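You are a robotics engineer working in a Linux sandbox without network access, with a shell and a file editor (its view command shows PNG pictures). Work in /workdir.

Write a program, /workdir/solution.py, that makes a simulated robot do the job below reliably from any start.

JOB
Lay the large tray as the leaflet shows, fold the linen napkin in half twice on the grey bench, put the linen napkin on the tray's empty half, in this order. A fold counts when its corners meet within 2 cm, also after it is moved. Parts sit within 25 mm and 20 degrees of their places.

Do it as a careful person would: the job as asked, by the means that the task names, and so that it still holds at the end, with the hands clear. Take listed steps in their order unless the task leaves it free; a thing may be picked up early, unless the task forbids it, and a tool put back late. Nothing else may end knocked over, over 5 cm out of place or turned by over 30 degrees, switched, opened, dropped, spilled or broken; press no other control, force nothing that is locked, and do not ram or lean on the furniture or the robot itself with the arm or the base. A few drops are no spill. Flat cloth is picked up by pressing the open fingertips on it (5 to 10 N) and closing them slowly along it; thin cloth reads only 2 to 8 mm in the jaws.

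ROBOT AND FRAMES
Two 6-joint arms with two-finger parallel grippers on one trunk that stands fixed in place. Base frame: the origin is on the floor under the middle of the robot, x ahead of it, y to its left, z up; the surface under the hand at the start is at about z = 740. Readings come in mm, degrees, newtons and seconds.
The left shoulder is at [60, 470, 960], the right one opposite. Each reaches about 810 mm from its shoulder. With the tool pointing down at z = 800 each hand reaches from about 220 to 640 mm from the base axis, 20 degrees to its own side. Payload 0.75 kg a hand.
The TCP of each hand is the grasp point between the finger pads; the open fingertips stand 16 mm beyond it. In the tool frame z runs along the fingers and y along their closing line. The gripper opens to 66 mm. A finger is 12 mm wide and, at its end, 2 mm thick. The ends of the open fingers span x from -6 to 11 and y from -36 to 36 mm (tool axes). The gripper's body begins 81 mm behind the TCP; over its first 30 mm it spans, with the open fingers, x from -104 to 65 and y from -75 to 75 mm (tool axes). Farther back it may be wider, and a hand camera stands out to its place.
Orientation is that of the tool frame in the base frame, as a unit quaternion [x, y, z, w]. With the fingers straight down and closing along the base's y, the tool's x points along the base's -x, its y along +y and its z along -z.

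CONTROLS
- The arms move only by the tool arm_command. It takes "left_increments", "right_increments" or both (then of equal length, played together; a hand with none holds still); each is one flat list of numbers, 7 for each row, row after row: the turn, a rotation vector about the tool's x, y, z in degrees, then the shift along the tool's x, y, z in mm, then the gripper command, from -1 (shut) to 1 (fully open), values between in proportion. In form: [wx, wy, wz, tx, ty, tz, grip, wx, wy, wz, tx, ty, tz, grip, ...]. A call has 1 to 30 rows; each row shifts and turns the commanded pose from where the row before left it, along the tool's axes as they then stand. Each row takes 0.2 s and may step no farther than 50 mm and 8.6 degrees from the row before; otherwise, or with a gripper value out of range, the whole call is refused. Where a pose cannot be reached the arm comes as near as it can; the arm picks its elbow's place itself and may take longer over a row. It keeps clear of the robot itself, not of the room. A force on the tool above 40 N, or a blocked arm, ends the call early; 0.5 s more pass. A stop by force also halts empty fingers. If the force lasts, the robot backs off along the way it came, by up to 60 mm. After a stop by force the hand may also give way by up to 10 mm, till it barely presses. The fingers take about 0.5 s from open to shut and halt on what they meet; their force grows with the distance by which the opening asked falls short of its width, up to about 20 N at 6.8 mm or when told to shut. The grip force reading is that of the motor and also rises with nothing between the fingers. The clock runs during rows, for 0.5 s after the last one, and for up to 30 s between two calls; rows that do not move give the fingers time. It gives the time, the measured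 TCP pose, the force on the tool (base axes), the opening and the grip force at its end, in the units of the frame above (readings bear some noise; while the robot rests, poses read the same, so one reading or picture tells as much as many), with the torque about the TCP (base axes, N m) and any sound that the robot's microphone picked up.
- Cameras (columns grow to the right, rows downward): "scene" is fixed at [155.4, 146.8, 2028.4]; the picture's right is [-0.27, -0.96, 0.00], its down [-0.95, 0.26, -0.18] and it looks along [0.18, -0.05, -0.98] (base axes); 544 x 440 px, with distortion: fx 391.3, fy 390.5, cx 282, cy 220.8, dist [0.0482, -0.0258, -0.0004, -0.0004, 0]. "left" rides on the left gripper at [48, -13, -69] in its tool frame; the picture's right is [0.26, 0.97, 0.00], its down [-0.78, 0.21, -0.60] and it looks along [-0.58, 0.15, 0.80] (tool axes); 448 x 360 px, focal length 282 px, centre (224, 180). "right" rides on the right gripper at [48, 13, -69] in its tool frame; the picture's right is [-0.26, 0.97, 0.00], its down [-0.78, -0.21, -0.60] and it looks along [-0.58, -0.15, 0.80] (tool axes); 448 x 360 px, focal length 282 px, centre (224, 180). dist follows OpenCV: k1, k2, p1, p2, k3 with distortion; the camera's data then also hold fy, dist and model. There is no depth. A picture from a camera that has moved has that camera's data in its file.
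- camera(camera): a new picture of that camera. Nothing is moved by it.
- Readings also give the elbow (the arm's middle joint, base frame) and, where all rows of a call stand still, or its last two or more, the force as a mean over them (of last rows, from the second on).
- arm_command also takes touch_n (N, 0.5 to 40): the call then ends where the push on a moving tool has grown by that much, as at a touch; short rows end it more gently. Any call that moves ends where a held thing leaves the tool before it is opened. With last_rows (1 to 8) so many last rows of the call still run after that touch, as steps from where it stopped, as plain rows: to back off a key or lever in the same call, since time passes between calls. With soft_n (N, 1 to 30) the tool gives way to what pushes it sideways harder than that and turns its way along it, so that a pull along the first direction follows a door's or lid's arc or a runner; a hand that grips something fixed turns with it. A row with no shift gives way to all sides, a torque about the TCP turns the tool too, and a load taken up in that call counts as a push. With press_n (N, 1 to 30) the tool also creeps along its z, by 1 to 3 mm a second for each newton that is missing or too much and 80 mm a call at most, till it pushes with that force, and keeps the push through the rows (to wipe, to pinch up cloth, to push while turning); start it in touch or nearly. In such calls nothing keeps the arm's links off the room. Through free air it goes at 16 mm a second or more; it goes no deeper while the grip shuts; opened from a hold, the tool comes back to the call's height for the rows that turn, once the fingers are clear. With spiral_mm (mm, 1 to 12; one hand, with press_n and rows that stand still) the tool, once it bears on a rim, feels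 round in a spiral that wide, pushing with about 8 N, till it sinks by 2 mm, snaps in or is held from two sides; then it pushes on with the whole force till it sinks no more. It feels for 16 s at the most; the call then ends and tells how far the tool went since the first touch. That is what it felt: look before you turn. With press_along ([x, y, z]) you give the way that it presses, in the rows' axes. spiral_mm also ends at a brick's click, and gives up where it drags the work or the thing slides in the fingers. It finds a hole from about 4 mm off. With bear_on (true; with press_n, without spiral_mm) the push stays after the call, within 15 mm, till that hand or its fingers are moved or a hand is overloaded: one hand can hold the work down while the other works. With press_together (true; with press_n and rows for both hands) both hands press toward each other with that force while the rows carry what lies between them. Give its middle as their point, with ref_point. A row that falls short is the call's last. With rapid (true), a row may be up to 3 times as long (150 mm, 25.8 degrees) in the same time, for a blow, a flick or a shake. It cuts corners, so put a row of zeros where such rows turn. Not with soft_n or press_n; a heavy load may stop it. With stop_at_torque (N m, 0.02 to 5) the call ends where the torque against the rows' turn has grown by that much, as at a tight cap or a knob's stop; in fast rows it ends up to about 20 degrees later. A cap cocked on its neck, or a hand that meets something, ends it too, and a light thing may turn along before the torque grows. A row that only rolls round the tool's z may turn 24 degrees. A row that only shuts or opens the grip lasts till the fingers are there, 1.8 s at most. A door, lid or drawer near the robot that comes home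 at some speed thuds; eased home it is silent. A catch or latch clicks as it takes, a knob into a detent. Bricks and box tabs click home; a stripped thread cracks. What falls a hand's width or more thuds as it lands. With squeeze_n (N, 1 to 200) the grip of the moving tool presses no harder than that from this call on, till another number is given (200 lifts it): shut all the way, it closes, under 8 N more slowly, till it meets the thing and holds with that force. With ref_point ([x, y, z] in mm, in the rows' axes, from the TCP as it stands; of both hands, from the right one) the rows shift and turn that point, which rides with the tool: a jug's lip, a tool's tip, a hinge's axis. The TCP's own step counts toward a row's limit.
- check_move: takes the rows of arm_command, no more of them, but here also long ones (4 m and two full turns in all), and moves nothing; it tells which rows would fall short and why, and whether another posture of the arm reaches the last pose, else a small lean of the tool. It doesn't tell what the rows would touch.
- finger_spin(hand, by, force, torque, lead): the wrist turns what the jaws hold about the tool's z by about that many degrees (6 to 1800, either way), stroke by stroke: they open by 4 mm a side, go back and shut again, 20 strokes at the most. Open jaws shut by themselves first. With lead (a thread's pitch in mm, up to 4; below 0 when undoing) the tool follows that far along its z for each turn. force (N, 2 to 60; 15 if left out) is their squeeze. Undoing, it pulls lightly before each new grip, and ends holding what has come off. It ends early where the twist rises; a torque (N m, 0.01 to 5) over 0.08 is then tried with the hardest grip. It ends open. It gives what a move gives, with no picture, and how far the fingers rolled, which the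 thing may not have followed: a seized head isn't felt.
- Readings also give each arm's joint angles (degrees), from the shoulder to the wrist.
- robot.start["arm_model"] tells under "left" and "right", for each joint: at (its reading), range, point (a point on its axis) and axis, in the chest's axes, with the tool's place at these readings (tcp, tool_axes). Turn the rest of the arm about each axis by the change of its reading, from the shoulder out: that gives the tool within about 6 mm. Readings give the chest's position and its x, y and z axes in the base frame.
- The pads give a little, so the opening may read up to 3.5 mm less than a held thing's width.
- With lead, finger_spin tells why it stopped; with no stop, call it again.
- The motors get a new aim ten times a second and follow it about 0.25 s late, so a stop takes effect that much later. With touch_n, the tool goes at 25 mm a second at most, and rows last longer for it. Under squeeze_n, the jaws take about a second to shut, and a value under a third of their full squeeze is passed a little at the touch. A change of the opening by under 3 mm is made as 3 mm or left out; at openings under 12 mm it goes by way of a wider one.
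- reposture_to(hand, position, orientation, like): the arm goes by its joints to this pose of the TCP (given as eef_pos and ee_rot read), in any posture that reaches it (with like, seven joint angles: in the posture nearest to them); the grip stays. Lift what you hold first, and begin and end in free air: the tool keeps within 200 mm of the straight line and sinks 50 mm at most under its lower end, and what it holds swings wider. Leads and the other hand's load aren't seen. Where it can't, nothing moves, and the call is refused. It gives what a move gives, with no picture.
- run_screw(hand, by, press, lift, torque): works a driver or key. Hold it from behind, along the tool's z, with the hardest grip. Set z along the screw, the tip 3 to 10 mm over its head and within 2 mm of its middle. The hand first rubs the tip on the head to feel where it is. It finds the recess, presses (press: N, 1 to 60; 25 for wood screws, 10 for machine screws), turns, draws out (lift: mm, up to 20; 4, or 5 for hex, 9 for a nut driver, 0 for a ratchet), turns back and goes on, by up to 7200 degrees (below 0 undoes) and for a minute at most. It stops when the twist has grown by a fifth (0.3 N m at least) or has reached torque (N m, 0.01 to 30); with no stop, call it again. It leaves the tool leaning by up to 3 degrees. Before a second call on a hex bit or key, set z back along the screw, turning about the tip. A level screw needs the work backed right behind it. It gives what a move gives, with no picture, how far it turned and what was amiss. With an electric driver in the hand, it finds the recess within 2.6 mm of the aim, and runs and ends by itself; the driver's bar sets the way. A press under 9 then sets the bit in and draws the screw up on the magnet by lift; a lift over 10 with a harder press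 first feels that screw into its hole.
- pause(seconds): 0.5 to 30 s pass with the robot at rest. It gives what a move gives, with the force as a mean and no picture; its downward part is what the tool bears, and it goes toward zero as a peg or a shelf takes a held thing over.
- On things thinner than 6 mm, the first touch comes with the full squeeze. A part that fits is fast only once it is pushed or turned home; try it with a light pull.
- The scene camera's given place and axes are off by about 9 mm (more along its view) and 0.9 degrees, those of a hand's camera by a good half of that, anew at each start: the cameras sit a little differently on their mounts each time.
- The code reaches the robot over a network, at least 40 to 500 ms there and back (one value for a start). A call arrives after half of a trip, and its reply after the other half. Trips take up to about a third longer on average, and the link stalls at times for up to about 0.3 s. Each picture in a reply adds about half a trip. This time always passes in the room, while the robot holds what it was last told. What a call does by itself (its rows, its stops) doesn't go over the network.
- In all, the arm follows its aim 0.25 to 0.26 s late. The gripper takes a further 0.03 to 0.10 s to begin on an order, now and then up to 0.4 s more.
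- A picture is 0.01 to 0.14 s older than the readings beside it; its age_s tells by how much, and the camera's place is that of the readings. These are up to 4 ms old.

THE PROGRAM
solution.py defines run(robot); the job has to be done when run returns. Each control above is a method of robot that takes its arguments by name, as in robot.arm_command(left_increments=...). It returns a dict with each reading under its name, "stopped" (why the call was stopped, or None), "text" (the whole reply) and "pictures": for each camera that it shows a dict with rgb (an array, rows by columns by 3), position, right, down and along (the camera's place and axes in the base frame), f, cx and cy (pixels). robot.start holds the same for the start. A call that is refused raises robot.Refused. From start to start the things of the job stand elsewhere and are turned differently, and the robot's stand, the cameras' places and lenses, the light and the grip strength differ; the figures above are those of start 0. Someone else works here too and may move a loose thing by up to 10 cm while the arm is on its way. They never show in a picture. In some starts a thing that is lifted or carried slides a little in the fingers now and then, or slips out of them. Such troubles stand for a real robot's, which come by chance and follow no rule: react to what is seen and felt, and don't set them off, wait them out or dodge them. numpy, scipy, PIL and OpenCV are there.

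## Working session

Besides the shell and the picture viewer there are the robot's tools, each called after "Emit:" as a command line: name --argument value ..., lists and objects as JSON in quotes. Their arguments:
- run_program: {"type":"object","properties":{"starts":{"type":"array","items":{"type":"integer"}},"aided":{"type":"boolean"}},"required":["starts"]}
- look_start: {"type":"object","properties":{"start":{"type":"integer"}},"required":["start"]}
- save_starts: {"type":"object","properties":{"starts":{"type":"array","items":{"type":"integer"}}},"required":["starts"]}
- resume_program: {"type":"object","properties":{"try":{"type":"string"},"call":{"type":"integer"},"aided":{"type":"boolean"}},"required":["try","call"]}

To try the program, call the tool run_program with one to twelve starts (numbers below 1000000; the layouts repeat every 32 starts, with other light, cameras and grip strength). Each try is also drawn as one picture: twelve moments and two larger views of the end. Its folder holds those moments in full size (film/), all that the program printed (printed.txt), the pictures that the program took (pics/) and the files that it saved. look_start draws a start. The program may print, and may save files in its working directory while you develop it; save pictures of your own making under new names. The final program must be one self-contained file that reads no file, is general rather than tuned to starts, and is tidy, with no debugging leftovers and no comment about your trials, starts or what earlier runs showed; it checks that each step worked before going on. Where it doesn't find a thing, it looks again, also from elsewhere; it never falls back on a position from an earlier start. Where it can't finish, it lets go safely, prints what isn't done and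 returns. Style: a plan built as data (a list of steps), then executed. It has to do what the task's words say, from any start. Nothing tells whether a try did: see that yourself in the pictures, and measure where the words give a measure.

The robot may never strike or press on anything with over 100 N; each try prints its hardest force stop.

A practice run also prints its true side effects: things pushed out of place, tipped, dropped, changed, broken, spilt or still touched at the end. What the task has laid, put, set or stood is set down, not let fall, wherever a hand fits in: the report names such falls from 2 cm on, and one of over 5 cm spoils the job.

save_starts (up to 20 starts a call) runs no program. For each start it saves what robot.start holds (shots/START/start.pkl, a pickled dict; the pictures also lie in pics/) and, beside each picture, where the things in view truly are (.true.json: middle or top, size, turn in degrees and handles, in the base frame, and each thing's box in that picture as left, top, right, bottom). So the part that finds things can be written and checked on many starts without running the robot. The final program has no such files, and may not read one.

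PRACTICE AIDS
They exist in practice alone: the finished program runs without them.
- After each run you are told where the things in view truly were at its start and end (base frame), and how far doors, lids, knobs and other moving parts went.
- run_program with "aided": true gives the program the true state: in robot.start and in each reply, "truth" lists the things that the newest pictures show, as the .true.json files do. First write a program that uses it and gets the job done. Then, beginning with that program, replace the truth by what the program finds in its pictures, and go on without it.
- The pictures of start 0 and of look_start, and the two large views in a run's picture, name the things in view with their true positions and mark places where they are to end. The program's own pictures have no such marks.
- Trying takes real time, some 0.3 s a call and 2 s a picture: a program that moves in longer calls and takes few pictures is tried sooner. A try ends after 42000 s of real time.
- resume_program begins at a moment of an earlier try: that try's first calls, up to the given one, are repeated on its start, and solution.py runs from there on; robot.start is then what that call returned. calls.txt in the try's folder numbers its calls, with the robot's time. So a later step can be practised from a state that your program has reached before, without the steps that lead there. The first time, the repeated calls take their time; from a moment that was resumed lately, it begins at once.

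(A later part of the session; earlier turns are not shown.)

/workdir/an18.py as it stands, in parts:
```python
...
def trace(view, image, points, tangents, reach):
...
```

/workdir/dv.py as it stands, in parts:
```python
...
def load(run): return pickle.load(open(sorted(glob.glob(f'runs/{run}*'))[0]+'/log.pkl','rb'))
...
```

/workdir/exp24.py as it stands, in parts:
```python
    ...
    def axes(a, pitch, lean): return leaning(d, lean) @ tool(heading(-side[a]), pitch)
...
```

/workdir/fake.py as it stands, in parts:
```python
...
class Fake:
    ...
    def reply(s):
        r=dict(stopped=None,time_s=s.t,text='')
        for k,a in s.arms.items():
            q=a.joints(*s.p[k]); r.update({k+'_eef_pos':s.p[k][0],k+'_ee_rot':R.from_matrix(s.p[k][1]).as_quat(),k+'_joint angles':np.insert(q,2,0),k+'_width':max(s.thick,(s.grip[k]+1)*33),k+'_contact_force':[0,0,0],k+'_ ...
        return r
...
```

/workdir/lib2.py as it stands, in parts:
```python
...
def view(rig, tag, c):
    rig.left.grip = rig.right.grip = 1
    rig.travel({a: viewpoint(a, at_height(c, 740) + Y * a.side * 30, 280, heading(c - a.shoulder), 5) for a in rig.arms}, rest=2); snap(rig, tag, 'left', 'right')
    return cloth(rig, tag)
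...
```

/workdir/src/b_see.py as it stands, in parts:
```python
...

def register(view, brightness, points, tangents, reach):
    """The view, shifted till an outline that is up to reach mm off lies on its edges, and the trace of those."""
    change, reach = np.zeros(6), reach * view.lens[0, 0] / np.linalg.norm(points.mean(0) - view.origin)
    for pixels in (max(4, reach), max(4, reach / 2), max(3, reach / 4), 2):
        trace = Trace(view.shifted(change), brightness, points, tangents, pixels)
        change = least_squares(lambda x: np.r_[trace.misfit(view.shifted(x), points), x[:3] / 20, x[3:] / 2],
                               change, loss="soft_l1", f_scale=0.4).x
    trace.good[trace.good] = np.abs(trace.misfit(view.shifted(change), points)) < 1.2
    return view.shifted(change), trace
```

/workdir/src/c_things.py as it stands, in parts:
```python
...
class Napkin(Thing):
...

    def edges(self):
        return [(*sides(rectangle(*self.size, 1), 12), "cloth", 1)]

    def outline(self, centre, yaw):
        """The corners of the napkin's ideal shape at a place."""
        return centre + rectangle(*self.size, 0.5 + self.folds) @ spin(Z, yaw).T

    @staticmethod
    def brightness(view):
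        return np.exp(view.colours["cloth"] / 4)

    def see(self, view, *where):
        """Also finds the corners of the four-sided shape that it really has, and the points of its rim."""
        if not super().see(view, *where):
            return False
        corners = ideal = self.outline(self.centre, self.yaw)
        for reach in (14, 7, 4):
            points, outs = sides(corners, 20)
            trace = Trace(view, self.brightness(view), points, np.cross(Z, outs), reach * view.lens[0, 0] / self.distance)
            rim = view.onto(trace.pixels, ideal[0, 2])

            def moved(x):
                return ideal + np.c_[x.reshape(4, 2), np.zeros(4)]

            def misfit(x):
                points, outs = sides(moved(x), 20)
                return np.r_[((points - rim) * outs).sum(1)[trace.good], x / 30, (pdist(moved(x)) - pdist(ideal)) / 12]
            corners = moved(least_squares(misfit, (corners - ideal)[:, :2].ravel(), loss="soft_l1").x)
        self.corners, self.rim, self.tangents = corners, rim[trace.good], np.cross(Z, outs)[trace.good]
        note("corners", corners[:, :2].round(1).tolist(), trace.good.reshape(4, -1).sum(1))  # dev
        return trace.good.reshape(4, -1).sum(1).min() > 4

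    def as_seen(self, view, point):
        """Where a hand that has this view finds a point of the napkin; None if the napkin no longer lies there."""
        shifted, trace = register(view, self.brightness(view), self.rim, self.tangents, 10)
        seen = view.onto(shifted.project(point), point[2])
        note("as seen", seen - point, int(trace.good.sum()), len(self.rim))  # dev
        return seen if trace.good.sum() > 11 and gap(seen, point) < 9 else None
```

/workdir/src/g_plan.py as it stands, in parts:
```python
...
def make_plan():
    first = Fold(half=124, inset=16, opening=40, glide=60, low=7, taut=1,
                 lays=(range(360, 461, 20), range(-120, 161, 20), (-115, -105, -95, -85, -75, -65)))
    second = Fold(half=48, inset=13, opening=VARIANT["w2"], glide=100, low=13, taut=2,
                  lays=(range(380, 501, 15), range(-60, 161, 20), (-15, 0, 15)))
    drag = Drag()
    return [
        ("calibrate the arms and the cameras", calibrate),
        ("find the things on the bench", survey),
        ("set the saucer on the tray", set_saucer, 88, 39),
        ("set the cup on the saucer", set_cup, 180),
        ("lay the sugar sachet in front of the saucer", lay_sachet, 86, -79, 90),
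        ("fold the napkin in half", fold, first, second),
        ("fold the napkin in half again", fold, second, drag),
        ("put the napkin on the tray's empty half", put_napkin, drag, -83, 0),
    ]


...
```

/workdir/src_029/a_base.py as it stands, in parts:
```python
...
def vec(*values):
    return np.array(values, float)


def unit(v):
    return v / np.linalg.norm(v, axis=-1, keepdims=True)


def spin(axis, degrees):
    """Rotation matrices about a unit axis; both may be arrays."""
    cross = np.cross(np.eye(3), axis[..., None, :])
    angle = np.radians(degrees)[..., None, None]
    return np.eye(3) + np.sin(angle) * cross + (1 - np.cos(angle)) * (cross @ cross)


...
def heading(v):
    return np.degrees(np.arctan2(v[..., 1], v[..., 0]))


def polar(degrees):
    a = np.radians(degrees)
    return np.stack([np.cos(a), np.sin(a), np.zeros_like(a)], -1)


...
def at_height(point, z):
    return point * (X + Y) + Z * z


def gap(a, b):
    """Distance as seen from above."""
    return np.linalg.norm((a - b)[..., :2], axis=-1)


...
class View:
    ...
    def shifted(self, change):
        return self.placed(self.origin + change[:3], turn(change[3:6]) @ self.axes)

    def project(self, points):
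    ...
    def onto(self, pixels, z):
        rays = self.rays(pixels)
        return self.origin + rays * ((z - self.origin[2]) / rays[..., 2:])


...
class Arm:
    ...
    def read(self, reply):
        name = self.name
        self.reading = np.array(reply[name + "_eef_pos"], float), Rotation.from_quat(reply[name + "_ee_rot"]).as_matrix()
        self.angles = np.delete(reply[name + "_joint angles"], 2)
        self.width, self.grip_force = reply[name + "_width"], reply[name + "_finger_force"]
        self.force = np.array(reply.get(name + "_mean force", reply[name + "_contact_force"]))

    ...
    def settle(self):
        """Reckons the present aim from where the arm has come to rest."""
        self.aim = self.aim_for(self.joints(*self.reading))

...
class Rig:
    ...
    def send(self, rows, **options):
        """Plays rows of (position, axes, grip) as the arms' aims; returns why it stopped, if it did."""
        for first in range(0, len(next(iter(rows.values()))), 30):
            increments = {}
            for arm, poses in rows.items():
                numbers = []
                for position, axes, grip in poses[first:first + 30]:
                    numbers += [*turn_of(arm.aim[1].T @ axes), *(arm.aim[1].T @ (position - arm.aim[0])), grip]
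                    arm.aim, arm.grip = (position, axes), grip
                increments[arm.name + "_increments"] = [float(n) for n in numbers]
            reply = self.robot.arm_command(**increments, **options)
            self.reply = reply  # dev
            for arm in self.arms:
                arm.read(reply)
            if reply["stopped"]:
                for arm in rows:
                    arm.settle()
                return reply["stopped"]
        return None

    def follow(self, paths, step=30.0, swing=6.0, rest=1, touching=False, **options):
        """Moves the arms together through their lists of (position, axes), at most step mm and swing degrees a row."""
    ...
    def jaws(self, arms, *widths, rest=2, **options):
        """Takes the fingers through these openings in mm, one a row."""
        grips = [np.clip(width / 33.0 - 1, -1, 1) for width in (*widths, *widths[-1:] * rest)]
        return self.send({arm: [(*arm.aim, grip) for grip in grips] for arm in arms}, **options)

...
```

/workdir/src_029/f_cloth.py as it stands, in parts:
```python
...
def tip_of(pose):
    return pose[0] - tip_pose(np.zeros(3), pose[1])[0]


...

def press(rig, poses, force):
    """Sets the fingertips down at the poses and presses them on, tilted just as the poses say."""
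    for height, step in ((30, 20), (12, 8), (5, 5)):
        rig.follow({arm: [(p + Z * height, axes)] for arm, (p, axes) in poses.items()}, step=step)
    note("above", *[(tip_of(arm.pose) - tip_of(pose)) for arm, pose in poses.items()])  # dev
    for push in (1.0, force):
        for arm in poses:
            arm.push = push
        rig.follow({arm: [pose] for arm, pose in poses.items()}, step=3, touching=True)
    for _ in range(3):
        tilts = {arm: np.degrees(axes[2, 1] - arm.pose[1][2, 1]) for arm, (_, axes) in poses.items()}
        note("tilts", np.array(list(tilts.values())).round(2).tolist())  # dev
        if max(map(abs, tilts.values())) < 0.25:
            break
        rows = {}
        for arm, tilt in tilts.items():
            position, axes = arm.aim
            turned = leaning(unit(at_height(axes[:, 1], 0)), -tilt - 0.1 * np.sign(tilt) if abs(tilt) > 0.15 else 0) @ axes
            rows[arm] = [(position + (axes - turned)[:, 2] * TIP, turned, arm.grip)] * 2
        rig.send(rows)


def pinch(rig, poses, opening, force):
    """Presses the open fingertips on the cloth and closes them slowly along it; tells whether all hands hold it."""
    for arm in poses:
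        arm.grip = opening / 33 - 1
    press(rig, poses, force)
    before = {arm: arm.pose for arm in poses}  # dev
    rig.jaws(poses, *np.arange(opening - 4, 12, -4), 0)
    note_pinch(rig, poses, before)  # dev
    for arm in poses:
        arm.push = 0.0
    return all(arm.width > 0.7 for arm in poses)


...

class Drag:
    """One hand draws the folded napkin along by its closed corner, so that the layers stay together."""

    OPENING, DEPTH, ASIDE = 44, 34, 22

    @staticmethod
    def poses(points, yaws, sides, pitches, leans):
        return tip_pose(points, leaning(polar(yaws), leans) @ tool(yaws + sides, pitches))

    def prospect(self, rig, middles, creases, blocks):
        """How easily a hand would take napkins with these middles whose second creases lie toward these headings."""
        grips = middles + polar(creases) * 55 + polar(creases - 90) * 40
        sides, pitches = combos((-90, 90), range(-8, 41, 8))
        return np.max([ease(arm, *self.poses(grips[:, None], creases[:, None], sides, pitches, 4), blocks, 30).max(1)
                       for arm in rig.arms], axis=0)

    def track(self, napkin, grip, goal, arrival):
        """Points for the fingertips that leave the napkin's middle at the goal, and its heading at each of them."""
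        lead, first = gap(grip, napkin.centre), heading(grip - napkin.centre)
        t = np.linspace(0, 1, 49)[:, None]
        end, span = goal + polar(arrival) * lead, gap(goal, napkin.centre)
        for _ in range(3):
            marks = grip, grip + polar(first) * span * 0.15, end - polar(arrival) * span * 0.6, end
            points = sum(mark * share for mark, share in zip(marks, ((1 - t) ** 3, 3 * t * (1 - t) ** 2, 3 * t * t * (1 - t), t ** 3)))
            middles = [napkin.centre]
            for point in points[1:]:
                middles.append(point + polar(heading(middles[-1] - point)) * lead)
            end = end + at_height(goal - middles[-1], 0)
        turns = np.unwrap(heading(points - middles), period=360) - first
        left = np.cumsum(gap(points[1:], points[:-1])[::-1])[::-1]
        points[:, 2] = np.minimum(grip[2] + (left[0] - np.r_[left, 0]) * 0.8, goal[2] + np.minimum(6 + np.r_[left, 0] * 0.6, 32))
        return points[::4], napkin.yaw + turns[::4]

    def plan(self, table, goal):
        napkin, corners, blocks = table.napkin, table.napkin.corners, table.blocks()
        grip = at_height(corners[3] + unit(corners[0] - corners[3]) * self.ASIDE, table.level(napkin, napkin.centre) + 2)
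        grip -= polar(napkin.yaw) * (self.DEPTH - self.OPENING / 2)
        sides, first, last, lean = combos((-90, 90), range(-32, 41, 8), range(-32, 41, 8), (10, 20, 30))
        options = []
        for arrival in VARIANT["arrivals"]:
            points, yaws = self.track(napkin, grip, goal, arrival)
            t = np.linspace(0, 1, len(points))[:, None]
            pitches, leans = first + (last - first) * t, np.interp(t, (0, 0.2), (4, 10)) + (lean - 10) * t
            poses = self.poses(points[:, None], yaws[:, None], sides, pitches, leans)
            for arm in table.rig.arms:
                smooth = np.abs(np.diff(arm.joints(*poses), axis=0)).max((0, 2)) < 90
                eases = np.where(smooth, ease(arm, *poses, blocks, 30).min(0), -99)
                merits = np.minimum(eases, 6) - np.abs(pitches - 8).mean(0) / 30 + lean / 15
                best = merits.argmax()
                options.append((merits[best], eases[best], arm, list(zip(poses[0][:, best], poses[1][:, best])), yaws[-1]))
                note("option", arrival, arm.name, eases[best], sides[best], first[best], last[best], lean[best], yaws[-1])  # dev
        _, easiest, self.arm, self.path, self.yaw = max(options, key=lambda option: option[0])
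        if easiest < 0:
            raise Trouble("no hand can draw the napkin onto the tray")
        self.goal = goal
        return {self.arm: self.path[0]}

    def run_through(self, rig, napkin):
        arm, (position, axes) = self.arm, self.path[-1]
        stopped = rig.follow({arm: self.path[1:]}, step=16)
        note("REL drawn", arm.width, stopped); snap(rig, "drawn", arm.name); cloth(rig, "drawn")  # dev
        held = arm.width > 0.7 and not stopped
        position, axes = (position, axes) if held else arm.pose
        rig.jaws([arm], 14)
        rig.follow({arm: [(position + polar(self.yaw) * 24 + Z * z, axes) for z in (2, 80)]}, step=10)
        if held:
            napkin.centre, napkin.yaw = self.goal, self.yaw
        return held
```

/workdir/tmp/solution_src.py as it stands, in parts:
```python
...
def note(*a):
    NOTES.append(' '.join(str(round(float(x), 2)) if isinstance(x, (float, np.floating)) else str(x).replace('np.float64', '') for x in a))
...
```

```bash
cd /workdir && python3 - <<'E'
p='src/b_see.py'; s=open(p).read()
s=s.replace('''def register(view, brightness, points, tangents, reach):
    """The view, shifted till an outline that is up to reach mm off lies on its edges, and the trace of those."""''','''def register(view, brightness, points, tangents, reach, play=(20, 20, 20, 2, 2, 2)):
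    """The view, shifted and turned by about play till an outline up to reach mm off lies on its edges, and their trace."""''')
s=s.replace("x[:3] / 20, x[3:] / 2],","x / play],")
open(p,'w').write(s)
p='src/c_things.py'; s=open(p).read()
s=s.replace('''        """Also finds the corners of the four-sided shape that it really has, and the points of its rim."""''','''        """Also finds the corners of the four-sided shape that it really has, and its rim where that lies flat."""''')
s=s.replace('''        self.corners, self.rim, self.tangents = corners, rim[trace.good], np.cross(Z, outs)[trace.good]
''','''        to_creases = ((corners[3] - rim) @ polar(self.yaw + vec(-90, 0)).T)[:, :self.folds]
        flat = trace.good & (to_creases > 42).all(1)
        self.corners, self.rim, self.tangents = corners, rim[flat], np.cross(Z, outs)[flat]
''')
s=s.replace('''self.rim, self.tangents, 10)
        seen = view.onto(shifted.project(point), point[2])''','''self.rim, self.tangents, 10, (20, 20, 3, 0.05, 0.05, 0.5))
        seen = view.onto(shifted.project(point), point[2])''')
s=s.replace('''        seen = view.onto(shifted.project(point), point[2])
''','''        seen = at_height(view.origin + view.axes @ shifted.axes.T @ (point - shifted.origin), point[2])
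''')
s=s.replace("return seen if trace.good.sum() > 11 and gap(seen, point) < 9 else None","return seen if trace.good.sum() > 9 and gap(seen, point) < 7 else None")
s=s.replace("return trace.good.reshape(4, -1).sum(1).min() > 4","return trace.good.reshape(4, -1).sum(1).min() > 4 and flat.sum() > 9")
open(p,'w').write(s)
p='src/a_base.py'; s=open(p).read()
s=s.replace('''                for arm in rows:
                    arm.settle()
                return reply["stopped"]''','''                for arm in rows:
                    arm.aim = arm.reading
                return reply["stopped"]''')
s=s.replace("[float(n) for n in numbers]","[round(float(n), 5) for n in numbers]")
open(p,'w').write(s)
p='src/f_cloth.py'; s=open(p).read()
a=s.index('def press('); b=s.index('    for push in (1.0, force):')
s=s[:a]+'''def press(rig, poses, force):
    """Presses the fingertips on at the poses, tilted just as these say."""
'''+s[b:]
s=s.replace('''    press(rig, poses, force)
    before = {arm: arm.pose for arm in poses}  # dev
    rig.jaws(poses, *np.arange(opening - 4, 12, -4), 0)
''','''    for height, step in ((30, 20), (12, 8), (5, 5)):
        rig.follow({arm: [(p + Z * height, axes)] for arm, (p, axes) in poses.items()}, step=step)
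    note("above", *[(tip_of(arm.pose) - tip_of(pose)) for arm, pose in poses.items()])  # dev
    for _ in range(3):
        press(rig, poses, force)
        before = {arm: arm.pose for arm in poses}  # dev
        if not rig.jaws(poses, *np.arange(opening - 4, 12, -4), 0):
            break
        opening = min(arm.width for arm in poses)
        for arm in poses:
            arm.grip = opening / 33 - 1
''')
s=s.replace("    return all(arm.width > 0.7 for arm in poses)","    return all(0.7 < arm.width < 10 for arm in poses)")
a=s.index('class Drag:'); b=s.index('    @staticmethod\n    def poses')
s=s[:a]+'''class Drag:
    """One hand draws the folded napkin along by a creased edge, so that the layers stay together."""

    OPENING, DEPTH = 44, 34

    def __init__(self, edge, aside):
        self.edge, self.aside = edge, aside
        self.own = spin(Z, edge) @ vec(50, (62 - aside) * (1 if edge else -1), 0)

'''+s[b:]
s=s.replace("grips = middles + polar(creases) * 55 + polar(creases - 90) * 40","grips = middles + spin(Z, creases) @ self.own")
s=s.replace("self.poses(grips[:, None], creases[:, None], sides","self.poses(grips[:, None], creases[:, None] + self.edge, sides")
s=s.replace("end, span = goal + polar(arrival) * lead,","goal = goal - polar(arrival) * 22\n        end, span = goal + polar(arrival) * lead,")
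s=s.replace("unit(corners[0] - corners[3]) * self.ASIDE","unit(corners[2 if self.edge else 0] - corners[3]) * self.aside")
s=s.replace("grip -= polar(napkin.yaw) *","grip -= polar(napkin.yaw + self.edge) *")
s=s.replace('for arrival in VARIANT["arrivals"]:','for arrival in [heading(self.own) - 8]:')
s=s.replace("poses = self.poses(points[:, None], yaws[:, None], sides","poses = self.poses(points[:, None], yaws[:, None] + self.edge, sides")
s=s.replace("polar(self.yaw) * 24 + Z * z","polar(self.yaw + self.edge) * 24 + Z * z")
open(p,'w').write(s)
p='src/g_plan.py'; s=open(p).read()
s=s.replace("drag = Drag()",'drag = Drag(*VARIANT["grip"])')
open(p,'w').write(s)
E
cat > exp.py <<'E'
def vary(k): VARIANT['grip'] = [(0, 22), (-90, 40), (-90, 60)][k % 3]
E
./mk.sh exp.py && python3 - <<'E'
import pickle,glob
for n in range(16): print(n,int(abs(pickle.load(open(f'/workdir/shots/{n}/start.pkl','rb'))['pictures']['scene']['position'][0]*10))%3,end='; ')
E
time python3 dry.py 0 1 2 3 4 5 12 13 14 15 | grep -v "option.*left"
```

```text
0 0; 1 2; 2 1; 3 2; 4 2; 5 1; 6 0; 7 0; 8 2; 9 2; 10 2; 11 1; 12 0; 13 0; 14 0; 15 1; 0 t 311 calls 118 cpu 7
     plan saucer left [350. 160. 740.] 5.0 ease 10.79 
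     plan saucer right [ 429. -503.  748.] 0 ease 10.23 
     plan cup left [350. 160. 740.] 117.0 ease 11.86 
     plan cup right [ 429. -503.  752.] 180.0 ease 9.29 
     plan sugar sachet right [ 311. -501.  748.] 90.0 ease 4.13 
     plan fold [400. -50. 740.] 92.05 to [380.  80. 740.] 15.0 [-4. 30.  0.] [ 8. 30. 30.] ease 9.0
     plan fold [367.1 128.3 740. ] 105.0 to [380. -60. 740.] 105.0 [32. 30. 30.] [36. 30. 30.] ease 9.0
     option -46.66 right 5.9 -90.0 8.0 8.0 30.0 -31.01
1 t 308 calls 117 cpu 5
     plan saucer left [430.   0. 740.] 3.0 ease 10.79 
     plan saucer right [ 479. -503.  748.] 0 ease 9.23 
     plan cup left [430.   0. 740.] 32.0 ease 11.89 
     plan cup right [ 479. -503.  752.] 180.0 ease 9.52 
     plan sugar sachet right [ 361. -501.  748.] 90.0 ease 4.13 
     plan fold [450. -50. 740.] 92.05 to [ 400. -120.  740.] 165.0 [ 12. -30.  10.] [  0. -30. -20.] ease 8.94
     plan fold [412.9 -71.7 740. ] 75.0 to [425. -20. 740.] 90.0 [32. 30. 20.] [32. 30. 20.] ease 9.0
     option -95.71 right 11.99 90.0 8.0 8.0 10.0 -1.78
2 t 297 calls 115 cpu 5
     plan saucer left [410.  20. 740.] -12.0 ease 10.79 
     plan saucer right [ 479. -403.  748.] 0 ease 8.17 
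     plan cup left [410.  20. 740.] 149.0 ease 16.97 
     plan cup right [ 479. -403.  752.] 180.0 ease 9.52 
     plan sugar sachet right [ 361. -401.  748.] 90.0 ease 4.13 
     plan fold [450.  50. 740.] 92.05 to [420.  40. 740.] 15.0 [ -4.  30. -20.] [12. 30. 30.] ease 9.0
     plan fold [407.1  88.3 740. ] 105.0 to [425. -20. 740.] 90.0 [32. 30. 20.] [32. 30. 20.] ease 9.0
     option -74.25 right 7.87 -90.0 8.0 8.0 10.0 -9.81
3 t 315 calls 120 cpu 5
     plan saucer left [390. -80. 748.] 9.0 ease 10.79 
     plan saucer right [ 429. -253.  748.] 0 ease 6.79 
     plan cup left [390. -80. 748.] 133.0 ease 13.15 
     plan cup right [ 429. -253.  752.] 180.0 ease 9.52 
     plan sugar sachet right [ 311. -251.  748.] 90.0 ease 4.13 
     plan fold [343. 234. 740.] 89.59 to [400.  80. 740.] 5.0 [ -4.  30. -10.] [24. 30. 20.] ease 6.28
     plan fold [395.6 129.8 740. ] 95.0 to [380. 120. 740.] 75.0 [32. 30. 30.] [32. 30. 20.] ease 8.94
     option -95.71 right 2.9 90.0 16.0 8.0 20.0 5.46
4 t 284 calls 107 cpu 5
     plan saucer right [ 479. -553.  748.] 0 ease 7.34 
     plan cup left [390. 100. 740.] -72.0 ease 27.06 
     plan cup right [ 479. -553.  752.] 180.0 ease 9.52 
     plan sugar sachet right [ 361. -551.  748.] 90.0 ease 4.13 
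     plan fold [ 481. -106.  740.] 92.45 to [ 400. -120.  740.] 165.0 [ 16. -30.  20.] [  0. -30. -20.] ease 8.77
     plan fold [412.9 -71.7 740. ] 75.0 to [425. -20. 740.] 90.0 [32. 30. 20.] [32. 30. 20.] ease 9.0
     option -95.71 right 11.99 90.0 8.0 8.0 10.0 -3.2
5 t 316 calls 118 cpu 7
     plan saucer left [430.   0. 740.] -14.0 ease 10.79 
     plan saucer right [ 429. -453.  748.] 0 ease 8.17 
     plan cup left [430.   0. 740.] 46.0 ease 19.45 
     plan cup right [ 429. -453.  752.] 180.0 ease 9.52 
     plan sugar sachet right [ 311. -451.  748.] 90.0 ease 4.13 
     plan fold [400.   0. 740.] 92.05 to [380.  80. 740.] 15.0 [-4. 30.  0.] [ 8. 30. 30.] ease 9.0
     plan fold [367.1 128.3 740. ] 105.0 to [380. -20. 740.] 90.0 [32. 30. 30.] [36. 30. 30.] ease 9.0
     option -74.25 right 7.87 -90.0 8.0 8.0 10.0 -11.65
12 t 290 calls 107 cpu 5
     plan saucer right [ 479. -553.  748.] 330 ease 10.57 
     plan cup left [390. 120. 740.] -85.0 ease 23.14 
     plan cup right [ 479. -553.  752.] 180.0 ease 8.24 
     plan sugar sachet right [ 361. -551.  748.] 90.0 ease 4.13 
     plan fold [489. -82. 740.] 100.27 to [ 400. -120.  740.] 165.0 [ 12. -30.  10.] [  0. -30. -20.] ease 8.88
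     plan fold [412.9 -71.7 740. ] 75.0 to [425. -20. 740.] 90.0 [32. 30. 20.] [32. 30. 20.] ease 9.0
     option -46.66 right 7.02 -90.0 0.0 8.0 30.0 -24.82
13 t 287 calls 108 cpu 5
     plan saucer right [ 479. -553.  748.] 330 ease 7.84 
     plan cup left [390. 140. 740.] -155.0 ease 21.22 
     plan cup right [ 479. -553.  752.] 180.0 ease 7.86 
     plan sugar sachet right [ 361. -551.  748.] 90.0 ease 4.13 
     plan fold [466. -80. 740.] 93.9 to [ 400. -120.  740.] 165.0 [ 12. -30.  10.] [  0. -30. -20.] ease 9.0
     plan fold [412.9 -71.7 740. ] 75.0 to [425. -20. 740.] 90.0 [32. 30. 20.] [32. 30. 20.] ease 9.0
     option -46.66 right 7.02 -90.0 0.0 8.0 30.0 -24.82
14 t 322 calls 120 cpu 6
     plan saucer left [350. 160. 740.] -5.0 ease 10.79 
     plan saucer right [ 429. -503.  748.] 0 ease 10.23 
     plan cup left [350. 160. 740.] 30.0 ease 19.98 
     plan cup right [ 429. -503.  752.] 180.0 ease 9.29 
     plan sugar sachet right [ 311. -501.  748.] 90.0 ease 4.13 
     plan fold [375. -53. 740.] 85.91 to [380.  80. 740.] 15.0 [-4. 30.  0.] [ 8. 30. 30.] ease 9.0
     plan fold [367.1 128.3 740. ] 105.0 to [380. -60. 740.] 105.0 [32. 30. 30.] [36. 30. 30.] ease 9.0
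     option -46.66 right 5.9 -90.0 8.0 8.0 30.0 -31.01
15 t 305 calls 117 cpu 5
     plan saucer left [410.  20. 740.] -6.0 ease 10.79 
     plan saucer right [ 479. -403.  748.] 0 ease 8.17 
     plan cup left [410.  20. 740.] 86.0 ease 11.2 
     plan cup right [ 479. -403.  752.] 180.0 ease 9.52 
     plan sugar sachet right [ 361. -401.  748.] 90.0 ease 4.13 
     plan fold [450.  50. 740.] 92.05 to [420.  40. 740.] 15.0 [ -4.  30. -20.] [12. 30. 30.] ease 9.0
     plan fold [407.1  88.3 740. ] 105.0 to [425. -20. 740.] 90.0 [32. 30. 20.] [32. 30. 20.] ease 9.0
     option -74.25 right 7.87 -90.0 8.0 8.0 10.0 -9.81
real	0m55.659s
user	0m53.599s
sys	0m2.219s
```

Emit:
run_program --starts '[12,13,14,15,32,33,34,35,36,37,38,39]' --aided true

```text
start 12: the program ran to its end; ended at 448 s after 200 calls; force stops 0; side effects: none; picture: runs/030_start12/film.png
truly, at the start (base frame, mm): green saucer middle [342.0, 178.0, 751.0], turned -6.0 degrees; green cup middle [560.0, 204.0, 771.0], turned -85.0 degrees; sugar sachet middle [632.0, -337.0, 781.0], turned -81.0 degrees; linen napkin middle [489.0, -82.0, 740.0], its own corners [[326.0, 31.0, 740.0], [376.0, -245.0, 740.0], [652.0, -195.0, 740.0], [602.0, 81.0, 740.0]], 100% lying open; grey bench top [610.0, -200.0, 740.0], turned -90.0 degrees; tray's empty half top [440.0, -382.0, 748.0], turned -90.0 degrees; large wooden tray middle [440.0, -465.0, 748.0], turned -90.0 degrees; sugar holder middle [632.0, -337.0, 752.0], turned -81.0 degrees; leaflet middle [818.0, -313.0, 873.0], turned -98.0 degrees
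truly, at the end (base frame, mm): green saucer middle [477.0, -549.0, 759.0], turned -4.0 degrees; green cup middle [465.0, -551.0, 786.0], turned 179.0 degrees; sugar sachet middle [359.0, -554.0, 750.0], turned -180.0 degrees; linen napkin middle [437.0, -379.0, 753.0], its own corners [[389.0, -308.0, 755.0], [405.0, -297.0, 761.0], [400.0, -294.0, 758.0], [389.0, -309.0, 756.0]], 19% lying open; grey bench top [610.0, -200.0, 740.0], turned -90.0 degrees; tray's empty half top [440.0, -382.0, 748.0], turned -90.0 degrees; large wooden tray middle [440.0, -465.0, 748.0], turned -90.0 degrees

start 13: the program ran to its end; ended at 399 s after 187 calls; force stops 0; side effects: none; picture: runs/030_start13/film.png
truly, at the start (base frame, mm): green saucer middle [348.0, 207.0, 751.0], turned -160.0 degrees; green cup middle [559.0, 192.0, 771.0], turned -155.0 degrees; sugar sachet middle [652.0, -294.0, 781.0], turned -103.0 degrees; linen napkin middle [466.0, -80.0, 740.0], its own corners [[317.0, 50.0, 740.0], [336.0, -229.0, 740.0], [615.0, -210.0, 740.0], [596.0, 69.0, 740.0]], 100% lying open; grey bench top [610.0, -200.0, 740.0], turned -90.0 degrees; tray's empty half top [440.0, -382.0, 748.0], turned -90.0 degrees; large wooden tray middle [440.0, -465.0, 748.0], turned -90.0 degrees; sugar holder middle [652.0, -294.0, 752.0], turned -103.0 degrees; leaflet middle [811.0, -412.0, 873.0], turned -85.0 degrees
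truly, at the end (base frame, mm): green saucer middle [478.0, -544.0, 759.0], turned -157.0 degrees; green cup middle [462.0, -543.0, 786.0], turned -173.0 degrees; sugar sachet middle [361.0, -555.0, 750.0], turned -180.0 degrees; linen napkin middle [436.0, -376.0, 752.0], its own corners [[402.0, -297.0, 752.0], [390.0, -298.0, 752.0], [409.0, -289.0, 752.0], [395.0, -300.0, 752.0]], 19% lying open; grey bench top [610.0, -200.0, 740.0], turned -90.0 degrees; tray's empty half top [440.0, -382.0, 748.0], turned -90.0 degrees; large wooden tray middle [440.0, -465.0, 748.0], turned -90.0 degrees

start 14: the program ran to its end; ended at 463 s after 204 calls; force stops 0; side effects: none; picture: runs/030_start14/film.png
truly, at the start (base frame, mm): green saucer middle [417.0, 218.0, 751.0], turned -5.0 degrees; green cup middle [601.0, 197.0, 771.0], turned 30.0 degrees; sugar sachet middle [579.0, -360.0, 781.0], turned -71.0 degrees; linen napkin middle [375.0, -53.0, 740.0], its own corners [[245.0, 97.0, 740.0], [225.0, -183.0, 740.0], [505.0, -202.0, 740.0], [525.0, 77.0, 740.0]], 100% lying open; grey bench top [560.0, -150.0, 740.0], turned -90.0 degrees; tray's empty half top [390.0, -332.0, 748.0], turned -90.0 degrees; large wooden tray middle [390.0, -415.0, 748.0], turned -90.0 degrees; sugar holder middle [579.0, -360.0, 752.0], turned -71.0 degrees
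truly, at the end (base frame, mm): green saucer middle [423.0, -500.0, 759.0], turned -3.0 degrees; green cup middle [407.0, -509.0, 787.0], turned -174.0 degrees; sugar sachet middle [306.0, -500.0, 750.0], turned 1.0 degrees; linen napkin middle [378.0, -329.0, 754.0], its own corners [[375.0, -235.0, 756.0], [372.0, -240.0, 757.0], [364.0, -243.0, 754.0], [366.0, -248.0, 753.0]], 18% lying open; grey bench top [560.0, -150.0, 740.0], turned -90.0 degrees; tray's empty half top [390.0, -332.0, 748.0], turned -90.0 degrees; large wooden tray middle [390.0, -415.0, 748.0], turned -90.0 degrees

start 15: the program ran to its end; ended at 545 s after 242 calls; force stops 0; side effects: none; picture: runs/030_start15/film.png
truly, at the start (base frame, mm): green saucer middle [418.0, 281.0, 751.0], turned 174.0 degrees; green cup middle [701.0, 187.0, 771.0], turned 86.0 degrees; sugar sachet middle [621.0, -116.0, 781.0], turned -87.0 degrees; linen napkin middle [450.0, 50.0, 740.0], its own corners [[305.0, 185.0, 740.0], [315.0, -95.0, 740.0], [595.0, -85.0, 740.0], [585.0, 195.0, 740.0]], 100% lying open; grey bench top [610.0, -50.0, 740.0], turned -90.0 degrees; tray's empty half top [440.0, -232.0, 748.0], turned -90.0 degrees; brass finial middle [450.0, -1040.0, 775.0], turned -90.0 degrees
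truly, at the end (base frame, mm): green saucer middle [477.0, -403.0, 759.0], turned 169.0 degrees; green cup middle [460.0, -406.0, 786.0], turned -174.0 degrees; sugar sachet middle [362.0, -400.0, 750.0], turned -1.0 degrees; linen napkin middle [436.0, -234.0, 752.0], its own corners [[426.0, -137.0, 751.0], [401.0, -164.0, 751.0], [390.0, -160.0, 751.0], [420.0, -141.0, 750.0]], 21% lying open; grey bench top [610.0, -50.0, 740.0], turned -90.0 degrees; tray's empty half top [440.0, -232.0, 748.0], turned -90.0 degrees; large wooden tray middle [440.0, -315.0, 748.0], turned -90.0 degrees

start 32: the program ran to its end; ended at 452 s after 224 calls; force stops 0; side effects: none; picture: runs/030_start32/film.png
truly, at the start (base frame, mm): green saucer middle [326.0, 265.0, 751.0], turned -85.0 degrees; green cup middle [639.0, 252.0, 771.0], turned 117.0 degrees; sugar sachet middle [566.0, -303.0, 781.0], turned -78.0 degrees; linen napkin middle [400.0, -50.0, 740.0], its own corners [[255.0, 85.0, 740.0], [265.0, -195.0, 740.0], [545.0, -185.0, 740.0], [535.0, 95.0, 740.0]], 100% lying open; grey bench top [560.0, -150.0, 740.0], turned -90.0 degrees; tray's empty half top [390.0, -332.0, 748.0], turned -90.0 degrees; microwave timer dial middle [550.0, 827.0, 1007.0], turned to 0.0 degrees (shut 0.0, open 300.0); large wooden tray middle [390.0, -415.0, 748.0], turned -90.0 degrees; microwave power dial middle [550.0, 827.0, 1104.0], turned to 180.0 degrees (shut 0.0, open 180.0); sugar holder middle [566.0, -303.0, 752.0], turned -78.0 degrees; leaflet middle [737.0, -483.0, 873.0], turned -98.0 degrees
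truly, at the end (base frame, mm): green saucer middle [423.0, -497.0, 759.0], turned -79.0 degrees; green cup middle [412.0, -496.0, 787.0], turned -176.0 degrees; sugar sachet middle [308.0, -497.0, 750.0], turned 0.0 degrees; linen napkin middle [384.0, -328.0, 752.0], its own corners [[355.0, -246.0, 748.0], [336.0, -255.0, 750.0], [341.0, -248.0, 748.0], [352.0, -249.0, 749.0]], 19% lying open; grey bench top [560.0, -150.0, 740.0], turned -90.0 degrees; tray's empty half top [390.0, -332.0, 748.0], turned -90.0 degrees; large wooden tray middle [390.0, -415.0, 748.0], turned -90.0 degrees
truly, parts that move: microwave timer dial turns from 0 (shut) to 300 (open) degrees: 0 at the start, 0 to 0 on the way, 0 at the end; microwave power dial turns from 0 (shut) to 180 (open) degrees: 180 at the start, 180 to 180 on the way, 180 at the end

start 33: the program ran to its end; ended at 455 s after 208 calls; force stops 0; side effects: none; picture: runs/030_start33/film.png
truly, at the start (base frame, mm): green saucer middle [337.0, 254.0, 751.0], turned -117.0 degrees; green cup middle [594.0, 213.0, 771.0], turned 32.0 degrees; sugar sachet middle [635.0, -357.0, 781.0], turned -95.0 degrees; linen napkin middle [450.0, -50.0, 740.0], its own corners [[305.0, 85.0, 740.0], [315.0, -195.0, 740.0], [595.0, -185.0, 740.0], [585.0, 95.0, 740.0]], 100% lying open; grey bench top [610.0, -150.0, 740.0], turned -90.0 degrees; tray's empty half top [440.0, -332.0, 748.0], turned -90.0 degrees; large wooden tray middle [440.0, -415.0, 748.0], turned -90.0 degrees; sugar holder middle [635.0, -357.0, 752.0], turned -95.0 degrees; leaflet middle [806.0, -377.0, 873.0], turned -96.0 degrees
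truly, at the end (base frame, mm): green saucer middle [476.0, -500.0, 759.0], turned -116.0 degrees; green cup middle [459.0, -505.0, 786.0], turned -177.0 degrees; sugar sachet middle [359.0, -502.0, 750.0], turned 0.0 degrees; linen napkin middle [432.0, -348.0, 753.0], its own corners [[376.0, -280.0, 751.0], [386.0, -277.0, 752.0], [390.0, -270.0, 754.0], [387.0, -270.0, 754.0]], 19% lying open; grey bench top [610.0, -150.0, 740.0], turned -90.0 degrees; tray's empty half top [440.0, -332.0, 748.0], turned -90.0 degrees; large wooden tray middle [440.0, -415.0, 748.0], turned -90.0 degrees

start 34: the program ran to its end; ended at 465 s after 205 calls; force stops 0; side effects: none; picture: runs/030_start34/film.png
truly, at the start (base frame, mm): green saucer middle [366.0, 304.0, 751.0], turned -102.0 degrees; green cup middle [646.0, 289.0, 771.0], turned 149.0 degrees; sugar sachet middle [629.0, -267.0, 781.0], turned -84.0 degrees; linen napkin middle [450.0, 50.0, 740.0], its own corners [[305.0, 185.0, 740.0], [315.0, -95.0, 740.0], [595.0, -85.0, 740.0], [585.0, 195.0, 740.0]], 100% lying open; grey bench top [610.0, -50.0, 740.0], turned -90.0 degrees; tray's empty half top [440.0, -232.0, 748.0], turned -90.0 degrees; large wooden tray middle [440.0, -315.0, 748.0], turned -90.0 degrees; sugar holder middle [629.0, -267.0, 752.0], turned -84.0 degrees
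truly, at the end (base frame, mm): green saucer middle [474.0, -399.0, 759.0], turned -99.0 degrees; green cup middle [462.0, -400.0, 786.0], turned 174.0 degrees; sugar sachet middle [358.0, -402.0, 750.0], turned 180.0 degrees; linen napkin middle [446.0, -247.0, 753.0], its own corners [[409.0, -168.0, 748.0], [403.0, -174.0, 751.0], [392.0, -172.0, 751.0], [416.0, -171.0, 749.0]], 19% lying open; grey bench top [610.0, -50.0, 740.0], turned -90.0 degrees; tray's empty half top [440.0, -232.0, 748.0], turned -90.0 degrees; large wooden tray middle [440.0, -315.0, 748.0], turned -90.0 degrees

start 35: the program ran to its end; ended at 416 s after 187 calls; force stops 0; side effects: none; picture: runs/030_start35/film.png
truly, at the start (base frame, mm): green saucer middle [417.0, 437.0, 751.0], turned 99.0 degrees; green cup middle [656.0, 191.0, 771.0], turned 133.0 degrees; sugar sachet middle [572.0, -59.0, 781.0], turned -113.0 degrees; linen napkin middle [343.0, 234.0, 740.0], its own corners [[204.0, 375.0, 740.0], [202.0, 95.0, 740.0], [482.0, 93.0, 740.0], [484.0, 373.0, 740.0]], 100% lying open; grey bench top [560.0, 100.0, 740.0], turned -90.0 degrees; tray's empty half top [390.0, -82.0, 748.0], turned -90.0 degrees; brass finial middle [400.0, -890.0, 775.0], turned -90.0 degrees; brass finial middle [350.0, -890.0, 775.0], turned -90.0 degrees; dark post middle [400.0, -940.0, 830.0], turned -90.0 degrees; brass finial middle [450.0, -890.0, 775.0], turned -90.0 degrees; dark post middle [450.0, -940.0, 830.0], turned -90.0 degrees; drip needle middle [499.0, -942.0, 805.0], turned -90.0 degrees; pale post middle [450.0, -990.0, 830.0], turned -90.0 degrees; post board middle [420.0, -940.0, 757.0], turned -90.0 degrees
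truly, at the end (base frame, mm): green saucer middle [430.0, -250.0, 759.0], turned 99.0 degrees; green cup middle [418.0, -248.0, 786.0], turned 179.0 degrees; sugar sachet middle [311.0, -260.0, 750.0], turned 180.0 degrees; linen napkin middle [341.0, 127.0, 744.0], its own corners [[305.0, 207.0, 741.0], [296.0, 209.0, 742.0], [289.0, 202.0, 741.0], [301.0, 201.0, 741.0]], 20% lying open; grey bench top [560.0, 100.0, 740.0], turned -90.0 degrees; tray's empty half top [390.0, -82.0, 748.0], turned -90.0 degrees
Could not put the napkin on the tray's empty half: no hand can draw the napkin onto the tray.
Not done: put the napkin on the tray's empty half.

start 36: the program ran to its end; ended at 469 s after 188 calls; force stops 0; side effects: none; picture: runs/030_start36/film.png
truly, at the start (base frame, mm): green saucer middle [359.0, 208.0, 751.0], turned -117.0 degrees; green cup middle [550.0, 223.0, 771.0], turned -72.0 degrees; sugar sachet middle [649.0, -346.0, 781.0], turned -92.0 degrees; linen napkin middle [481.0, -106.0, 740.0], its own corners [[335.0, 28.0, 740.0], [347.0, -252.0, 740.0], [627.0, -240.0, 740.0], [615.0, 40.0, 740.0]], 100% lying open; grey bench top [610.0, -200.0, 740.0], turned -90.0 degrees; tray's empty half top [440.0, -382.0, 748.0], turned -90.0 degrees; large wooden tray middle [440.0, -465.0, 748.0], turned -90.0 degrees; sugar holder middle [649.0, -346.0, 752.0], turned -92.0 degrees
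truly, at the end (base frame, mm): green saucer middle [478.0, -549.0, 759.0], turned -116.0 degrees; green cup middle [462.0, -552.0, 786.0], turned -177.0 degrees; sugar sachet middle [359.0, -550.0, 750.0], turned 0.0 degrees; linen napkin middle [442.0, -399.0, 753.0], its own corners [[369.0, -349.0, 749.0], [386.0, -333.0, 755.0], [384.0, -333.0, 748.0], [375.0, -347.0, 749.0]], 18% lying open; grey bench top [610.0, -200.0, 740.0], turned -90.0 degrees; tray's empty half top [440.0, -382.0, 748.0], turned -90.0 degrees; large wooden tray middle [440.0, -465.0, 748.0], turned -90.0 degrees

start 37: the program ran to its end; ended at 466 s after 209 calls; force stops 0; side effects: none; picture: runs/030_start37/film.png
truly, at the start (base frame, mm): green saucer middle [366.0, 334.0, 751.0], turned 16.0 degrees; green cup middle [634.0, 200.0, 771.0], turned 46.0 degrees; sugar sachet middle [581.0, -113.0, 781.0], turned -66.0 degrees; linen napkin middle [400.0, 0.0, 740.0], its own corners [[255.0, 135.0, 740.0], [265.0, -145.0, 740.0], [545.0, -135.0, 740.0], [535.0, 145.0, 740.0]], 100% lying open; grey bench top [560.0, -100.0, 740.0], turned -90.0 degrees; tray's empty half top [390.0, -282.0, 748.0], turned -90.0 degrees; large wooden tray middle [390.0, -365.0, 748.0], turned -90.0 degrees; sugar holder middle [581.0, -113.0, 752.0], turned -66.0 degrees
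truly, at the end (base frame, mm): green saucer middle [431.0, -452.0, 759.0], turned 14.0 degrees; green cup middle [415.0, -455.0, 786.0], turned -176.0 degrees; sugar sachet middle [310.0, -454.0, 750.0], turned -1.0 degrees; linen napkin middle [399.0, -293.0, 752.0], its own corners [[340.0, -229.0, 748.0], [330.0, -244.0, 751.0], [323.0, -240.0, 748.0], [341.0, -233.0, 749.0]], 19% lying open; grey bench top [560.0, -100.0, 740.0], turned -90.0 degrees; tray's empty half top [390.0, -282.0, 748.0], turned -90.0 degrees; large wooden tray middle [390.0, -365.0, 748.0], turned -90.0 degrees

start 38: the program ran to its end; ended at 385 s after 190 calls; force stops 0; side effects: none; picture: runs/030_start38/film.png
truly, at the start (base frame, mm): green saucer middle [329.0, 146.0, 751.0], turned 71.0 degrees; green cup middle [638.0, 179.0, 771.0], turned -68.0 degrees; sugar sachet middle [625.0, -276.0, 781.0], turned -76.0 degrees; linen napkin middle [450.0, -100.0, 740.0], its own corners [[305.0, 35.0, 740.0], [315.0, -245.0, 740.0], [595.0, -235.0, 740.0], [585.0, 45.0, 740.0]], 100% lying open; grey bench top [610.0, -200.0, 740.0], turned -90.0 degrees; tray's empty half top [440.0, -382.0, 748.0], turned -90.0 degrees; large wooden tray middle [440.0, -465.0, 748.0], turned -90.0 degrees; sugar holder middle [625.0, -276.0, 752.0], turned -76.0 degrees; leaflet middle [821.0, -462.0, 873.0], turned -82.0 degrees
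truly, at the end (base frame, mm): green saucer middle [438.0, -625.0, 764.0], turned -8.0 degrees; green cup middle [439.0, -520.0, 781.0], turned 176.0 degrees; sugar sachet middle [625.0, -276.0, 781.0], turned -76.0 degrees; linen napkin middle [450.0, -100.0, 740.0], its own corners [[305.0, 35.0, 740.0], [315.0, -245.0, 740.0], [595.0, -235.0, 740.0], [585.0, 45.0, 740.0]], 100% lying open; grey bench top [610.0, -200.0, 740.0], turned -90.0 degrees; tray's empty half top [440.0, -382.0, 748.0], turned -90.0 degrees; large wooden tray middle [440.0, -465.0, 748.0], turned -90.0 degrees
Could not set the cup on the saucer: the cup does not sit at its place.
Not done: set the cup on the saucer; lay the sugar sachet in front of the saucer; fold the napkin in half; fold the napkin in half again; put the napkin on the tray's empty half.

start 39: the program ran to its end; ended at 285 s after 143 calls; force stops 0; side effects: none; picture: runs/030_start39/film.png
truly, at the start (base frame, mm): green saucer middle [338.0, 184.0, 751.0], turned -86.0 degrees; green cup middle [524.0, 92.0, 771.0], turned -37.0 degrees; sugar sachet middle [629.0, -354.0, 781.0], turned -80.0 degrees; linen napkin middle [450.0, -150.0, 740.0], its own corners [[305.0, -15.0, 740.0], [315.0, -295.0, 740.0], [595.0, -285.0, 740.0], [585.0, -5.0, 740.0]], 100% lying open; grey bench top [610.0, -250.0, 740.0], turned -90.0 degrees; tray's empty half top [440.0, -432.0, 748.0], turned -90.0 degrees; microwave timer dial middle [600.0, 727.0, 1007.0], turned to 0.0 degrees (shut 0.0, open 300.0); large wooden tray middle [440.0, -515.0, 748.0], turned -90.0 degrees; sugar holder middle [629.0, -354.0, 752.0], turned -80.0 degrees; leaflet middle [781.0, -471.0, 873.0], turned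 -86.0 degrees
truly, at the end (base frame, mm): green saucer middle [473.0, -602.0, 759.0], turned -114.0 degrees; green cup middle [457.0, -600.0, 786.0], turned -178.0 degrees; sugar sachet middle [359.0, -599.0, 750.0], turned -1.0 degrees; linen napkin middle [450.0, -147.0, 740.0], its own corners [[306.0, -12.0, 740.0], [316.0, -292.0, 740.0], [595.0, -281.0, 740.0], [584.0, -1.0, 740.0]], 100% lying open; grey bench top [610.0, -250.0, 740.0], turned -90.0 degrees; tray's empty half top [440.0, -432.0, 748.0], turned -90.0 degrees; large wooden tray middle [440.0, -515.0, 748.0], turned -90.0 degrees
truly, parts that move: microwave timer dial turns from 0 (shut) to 300 (open) degrees: 0 at the start, 0 to 0 on the way, 0 at the end
Could not fold the napkin in half: the hands cannot fold the napkin from where it lies.
Not done: fold the napkin in half; fold the napkin in half again; put the napkin on the tray's empty half.
```

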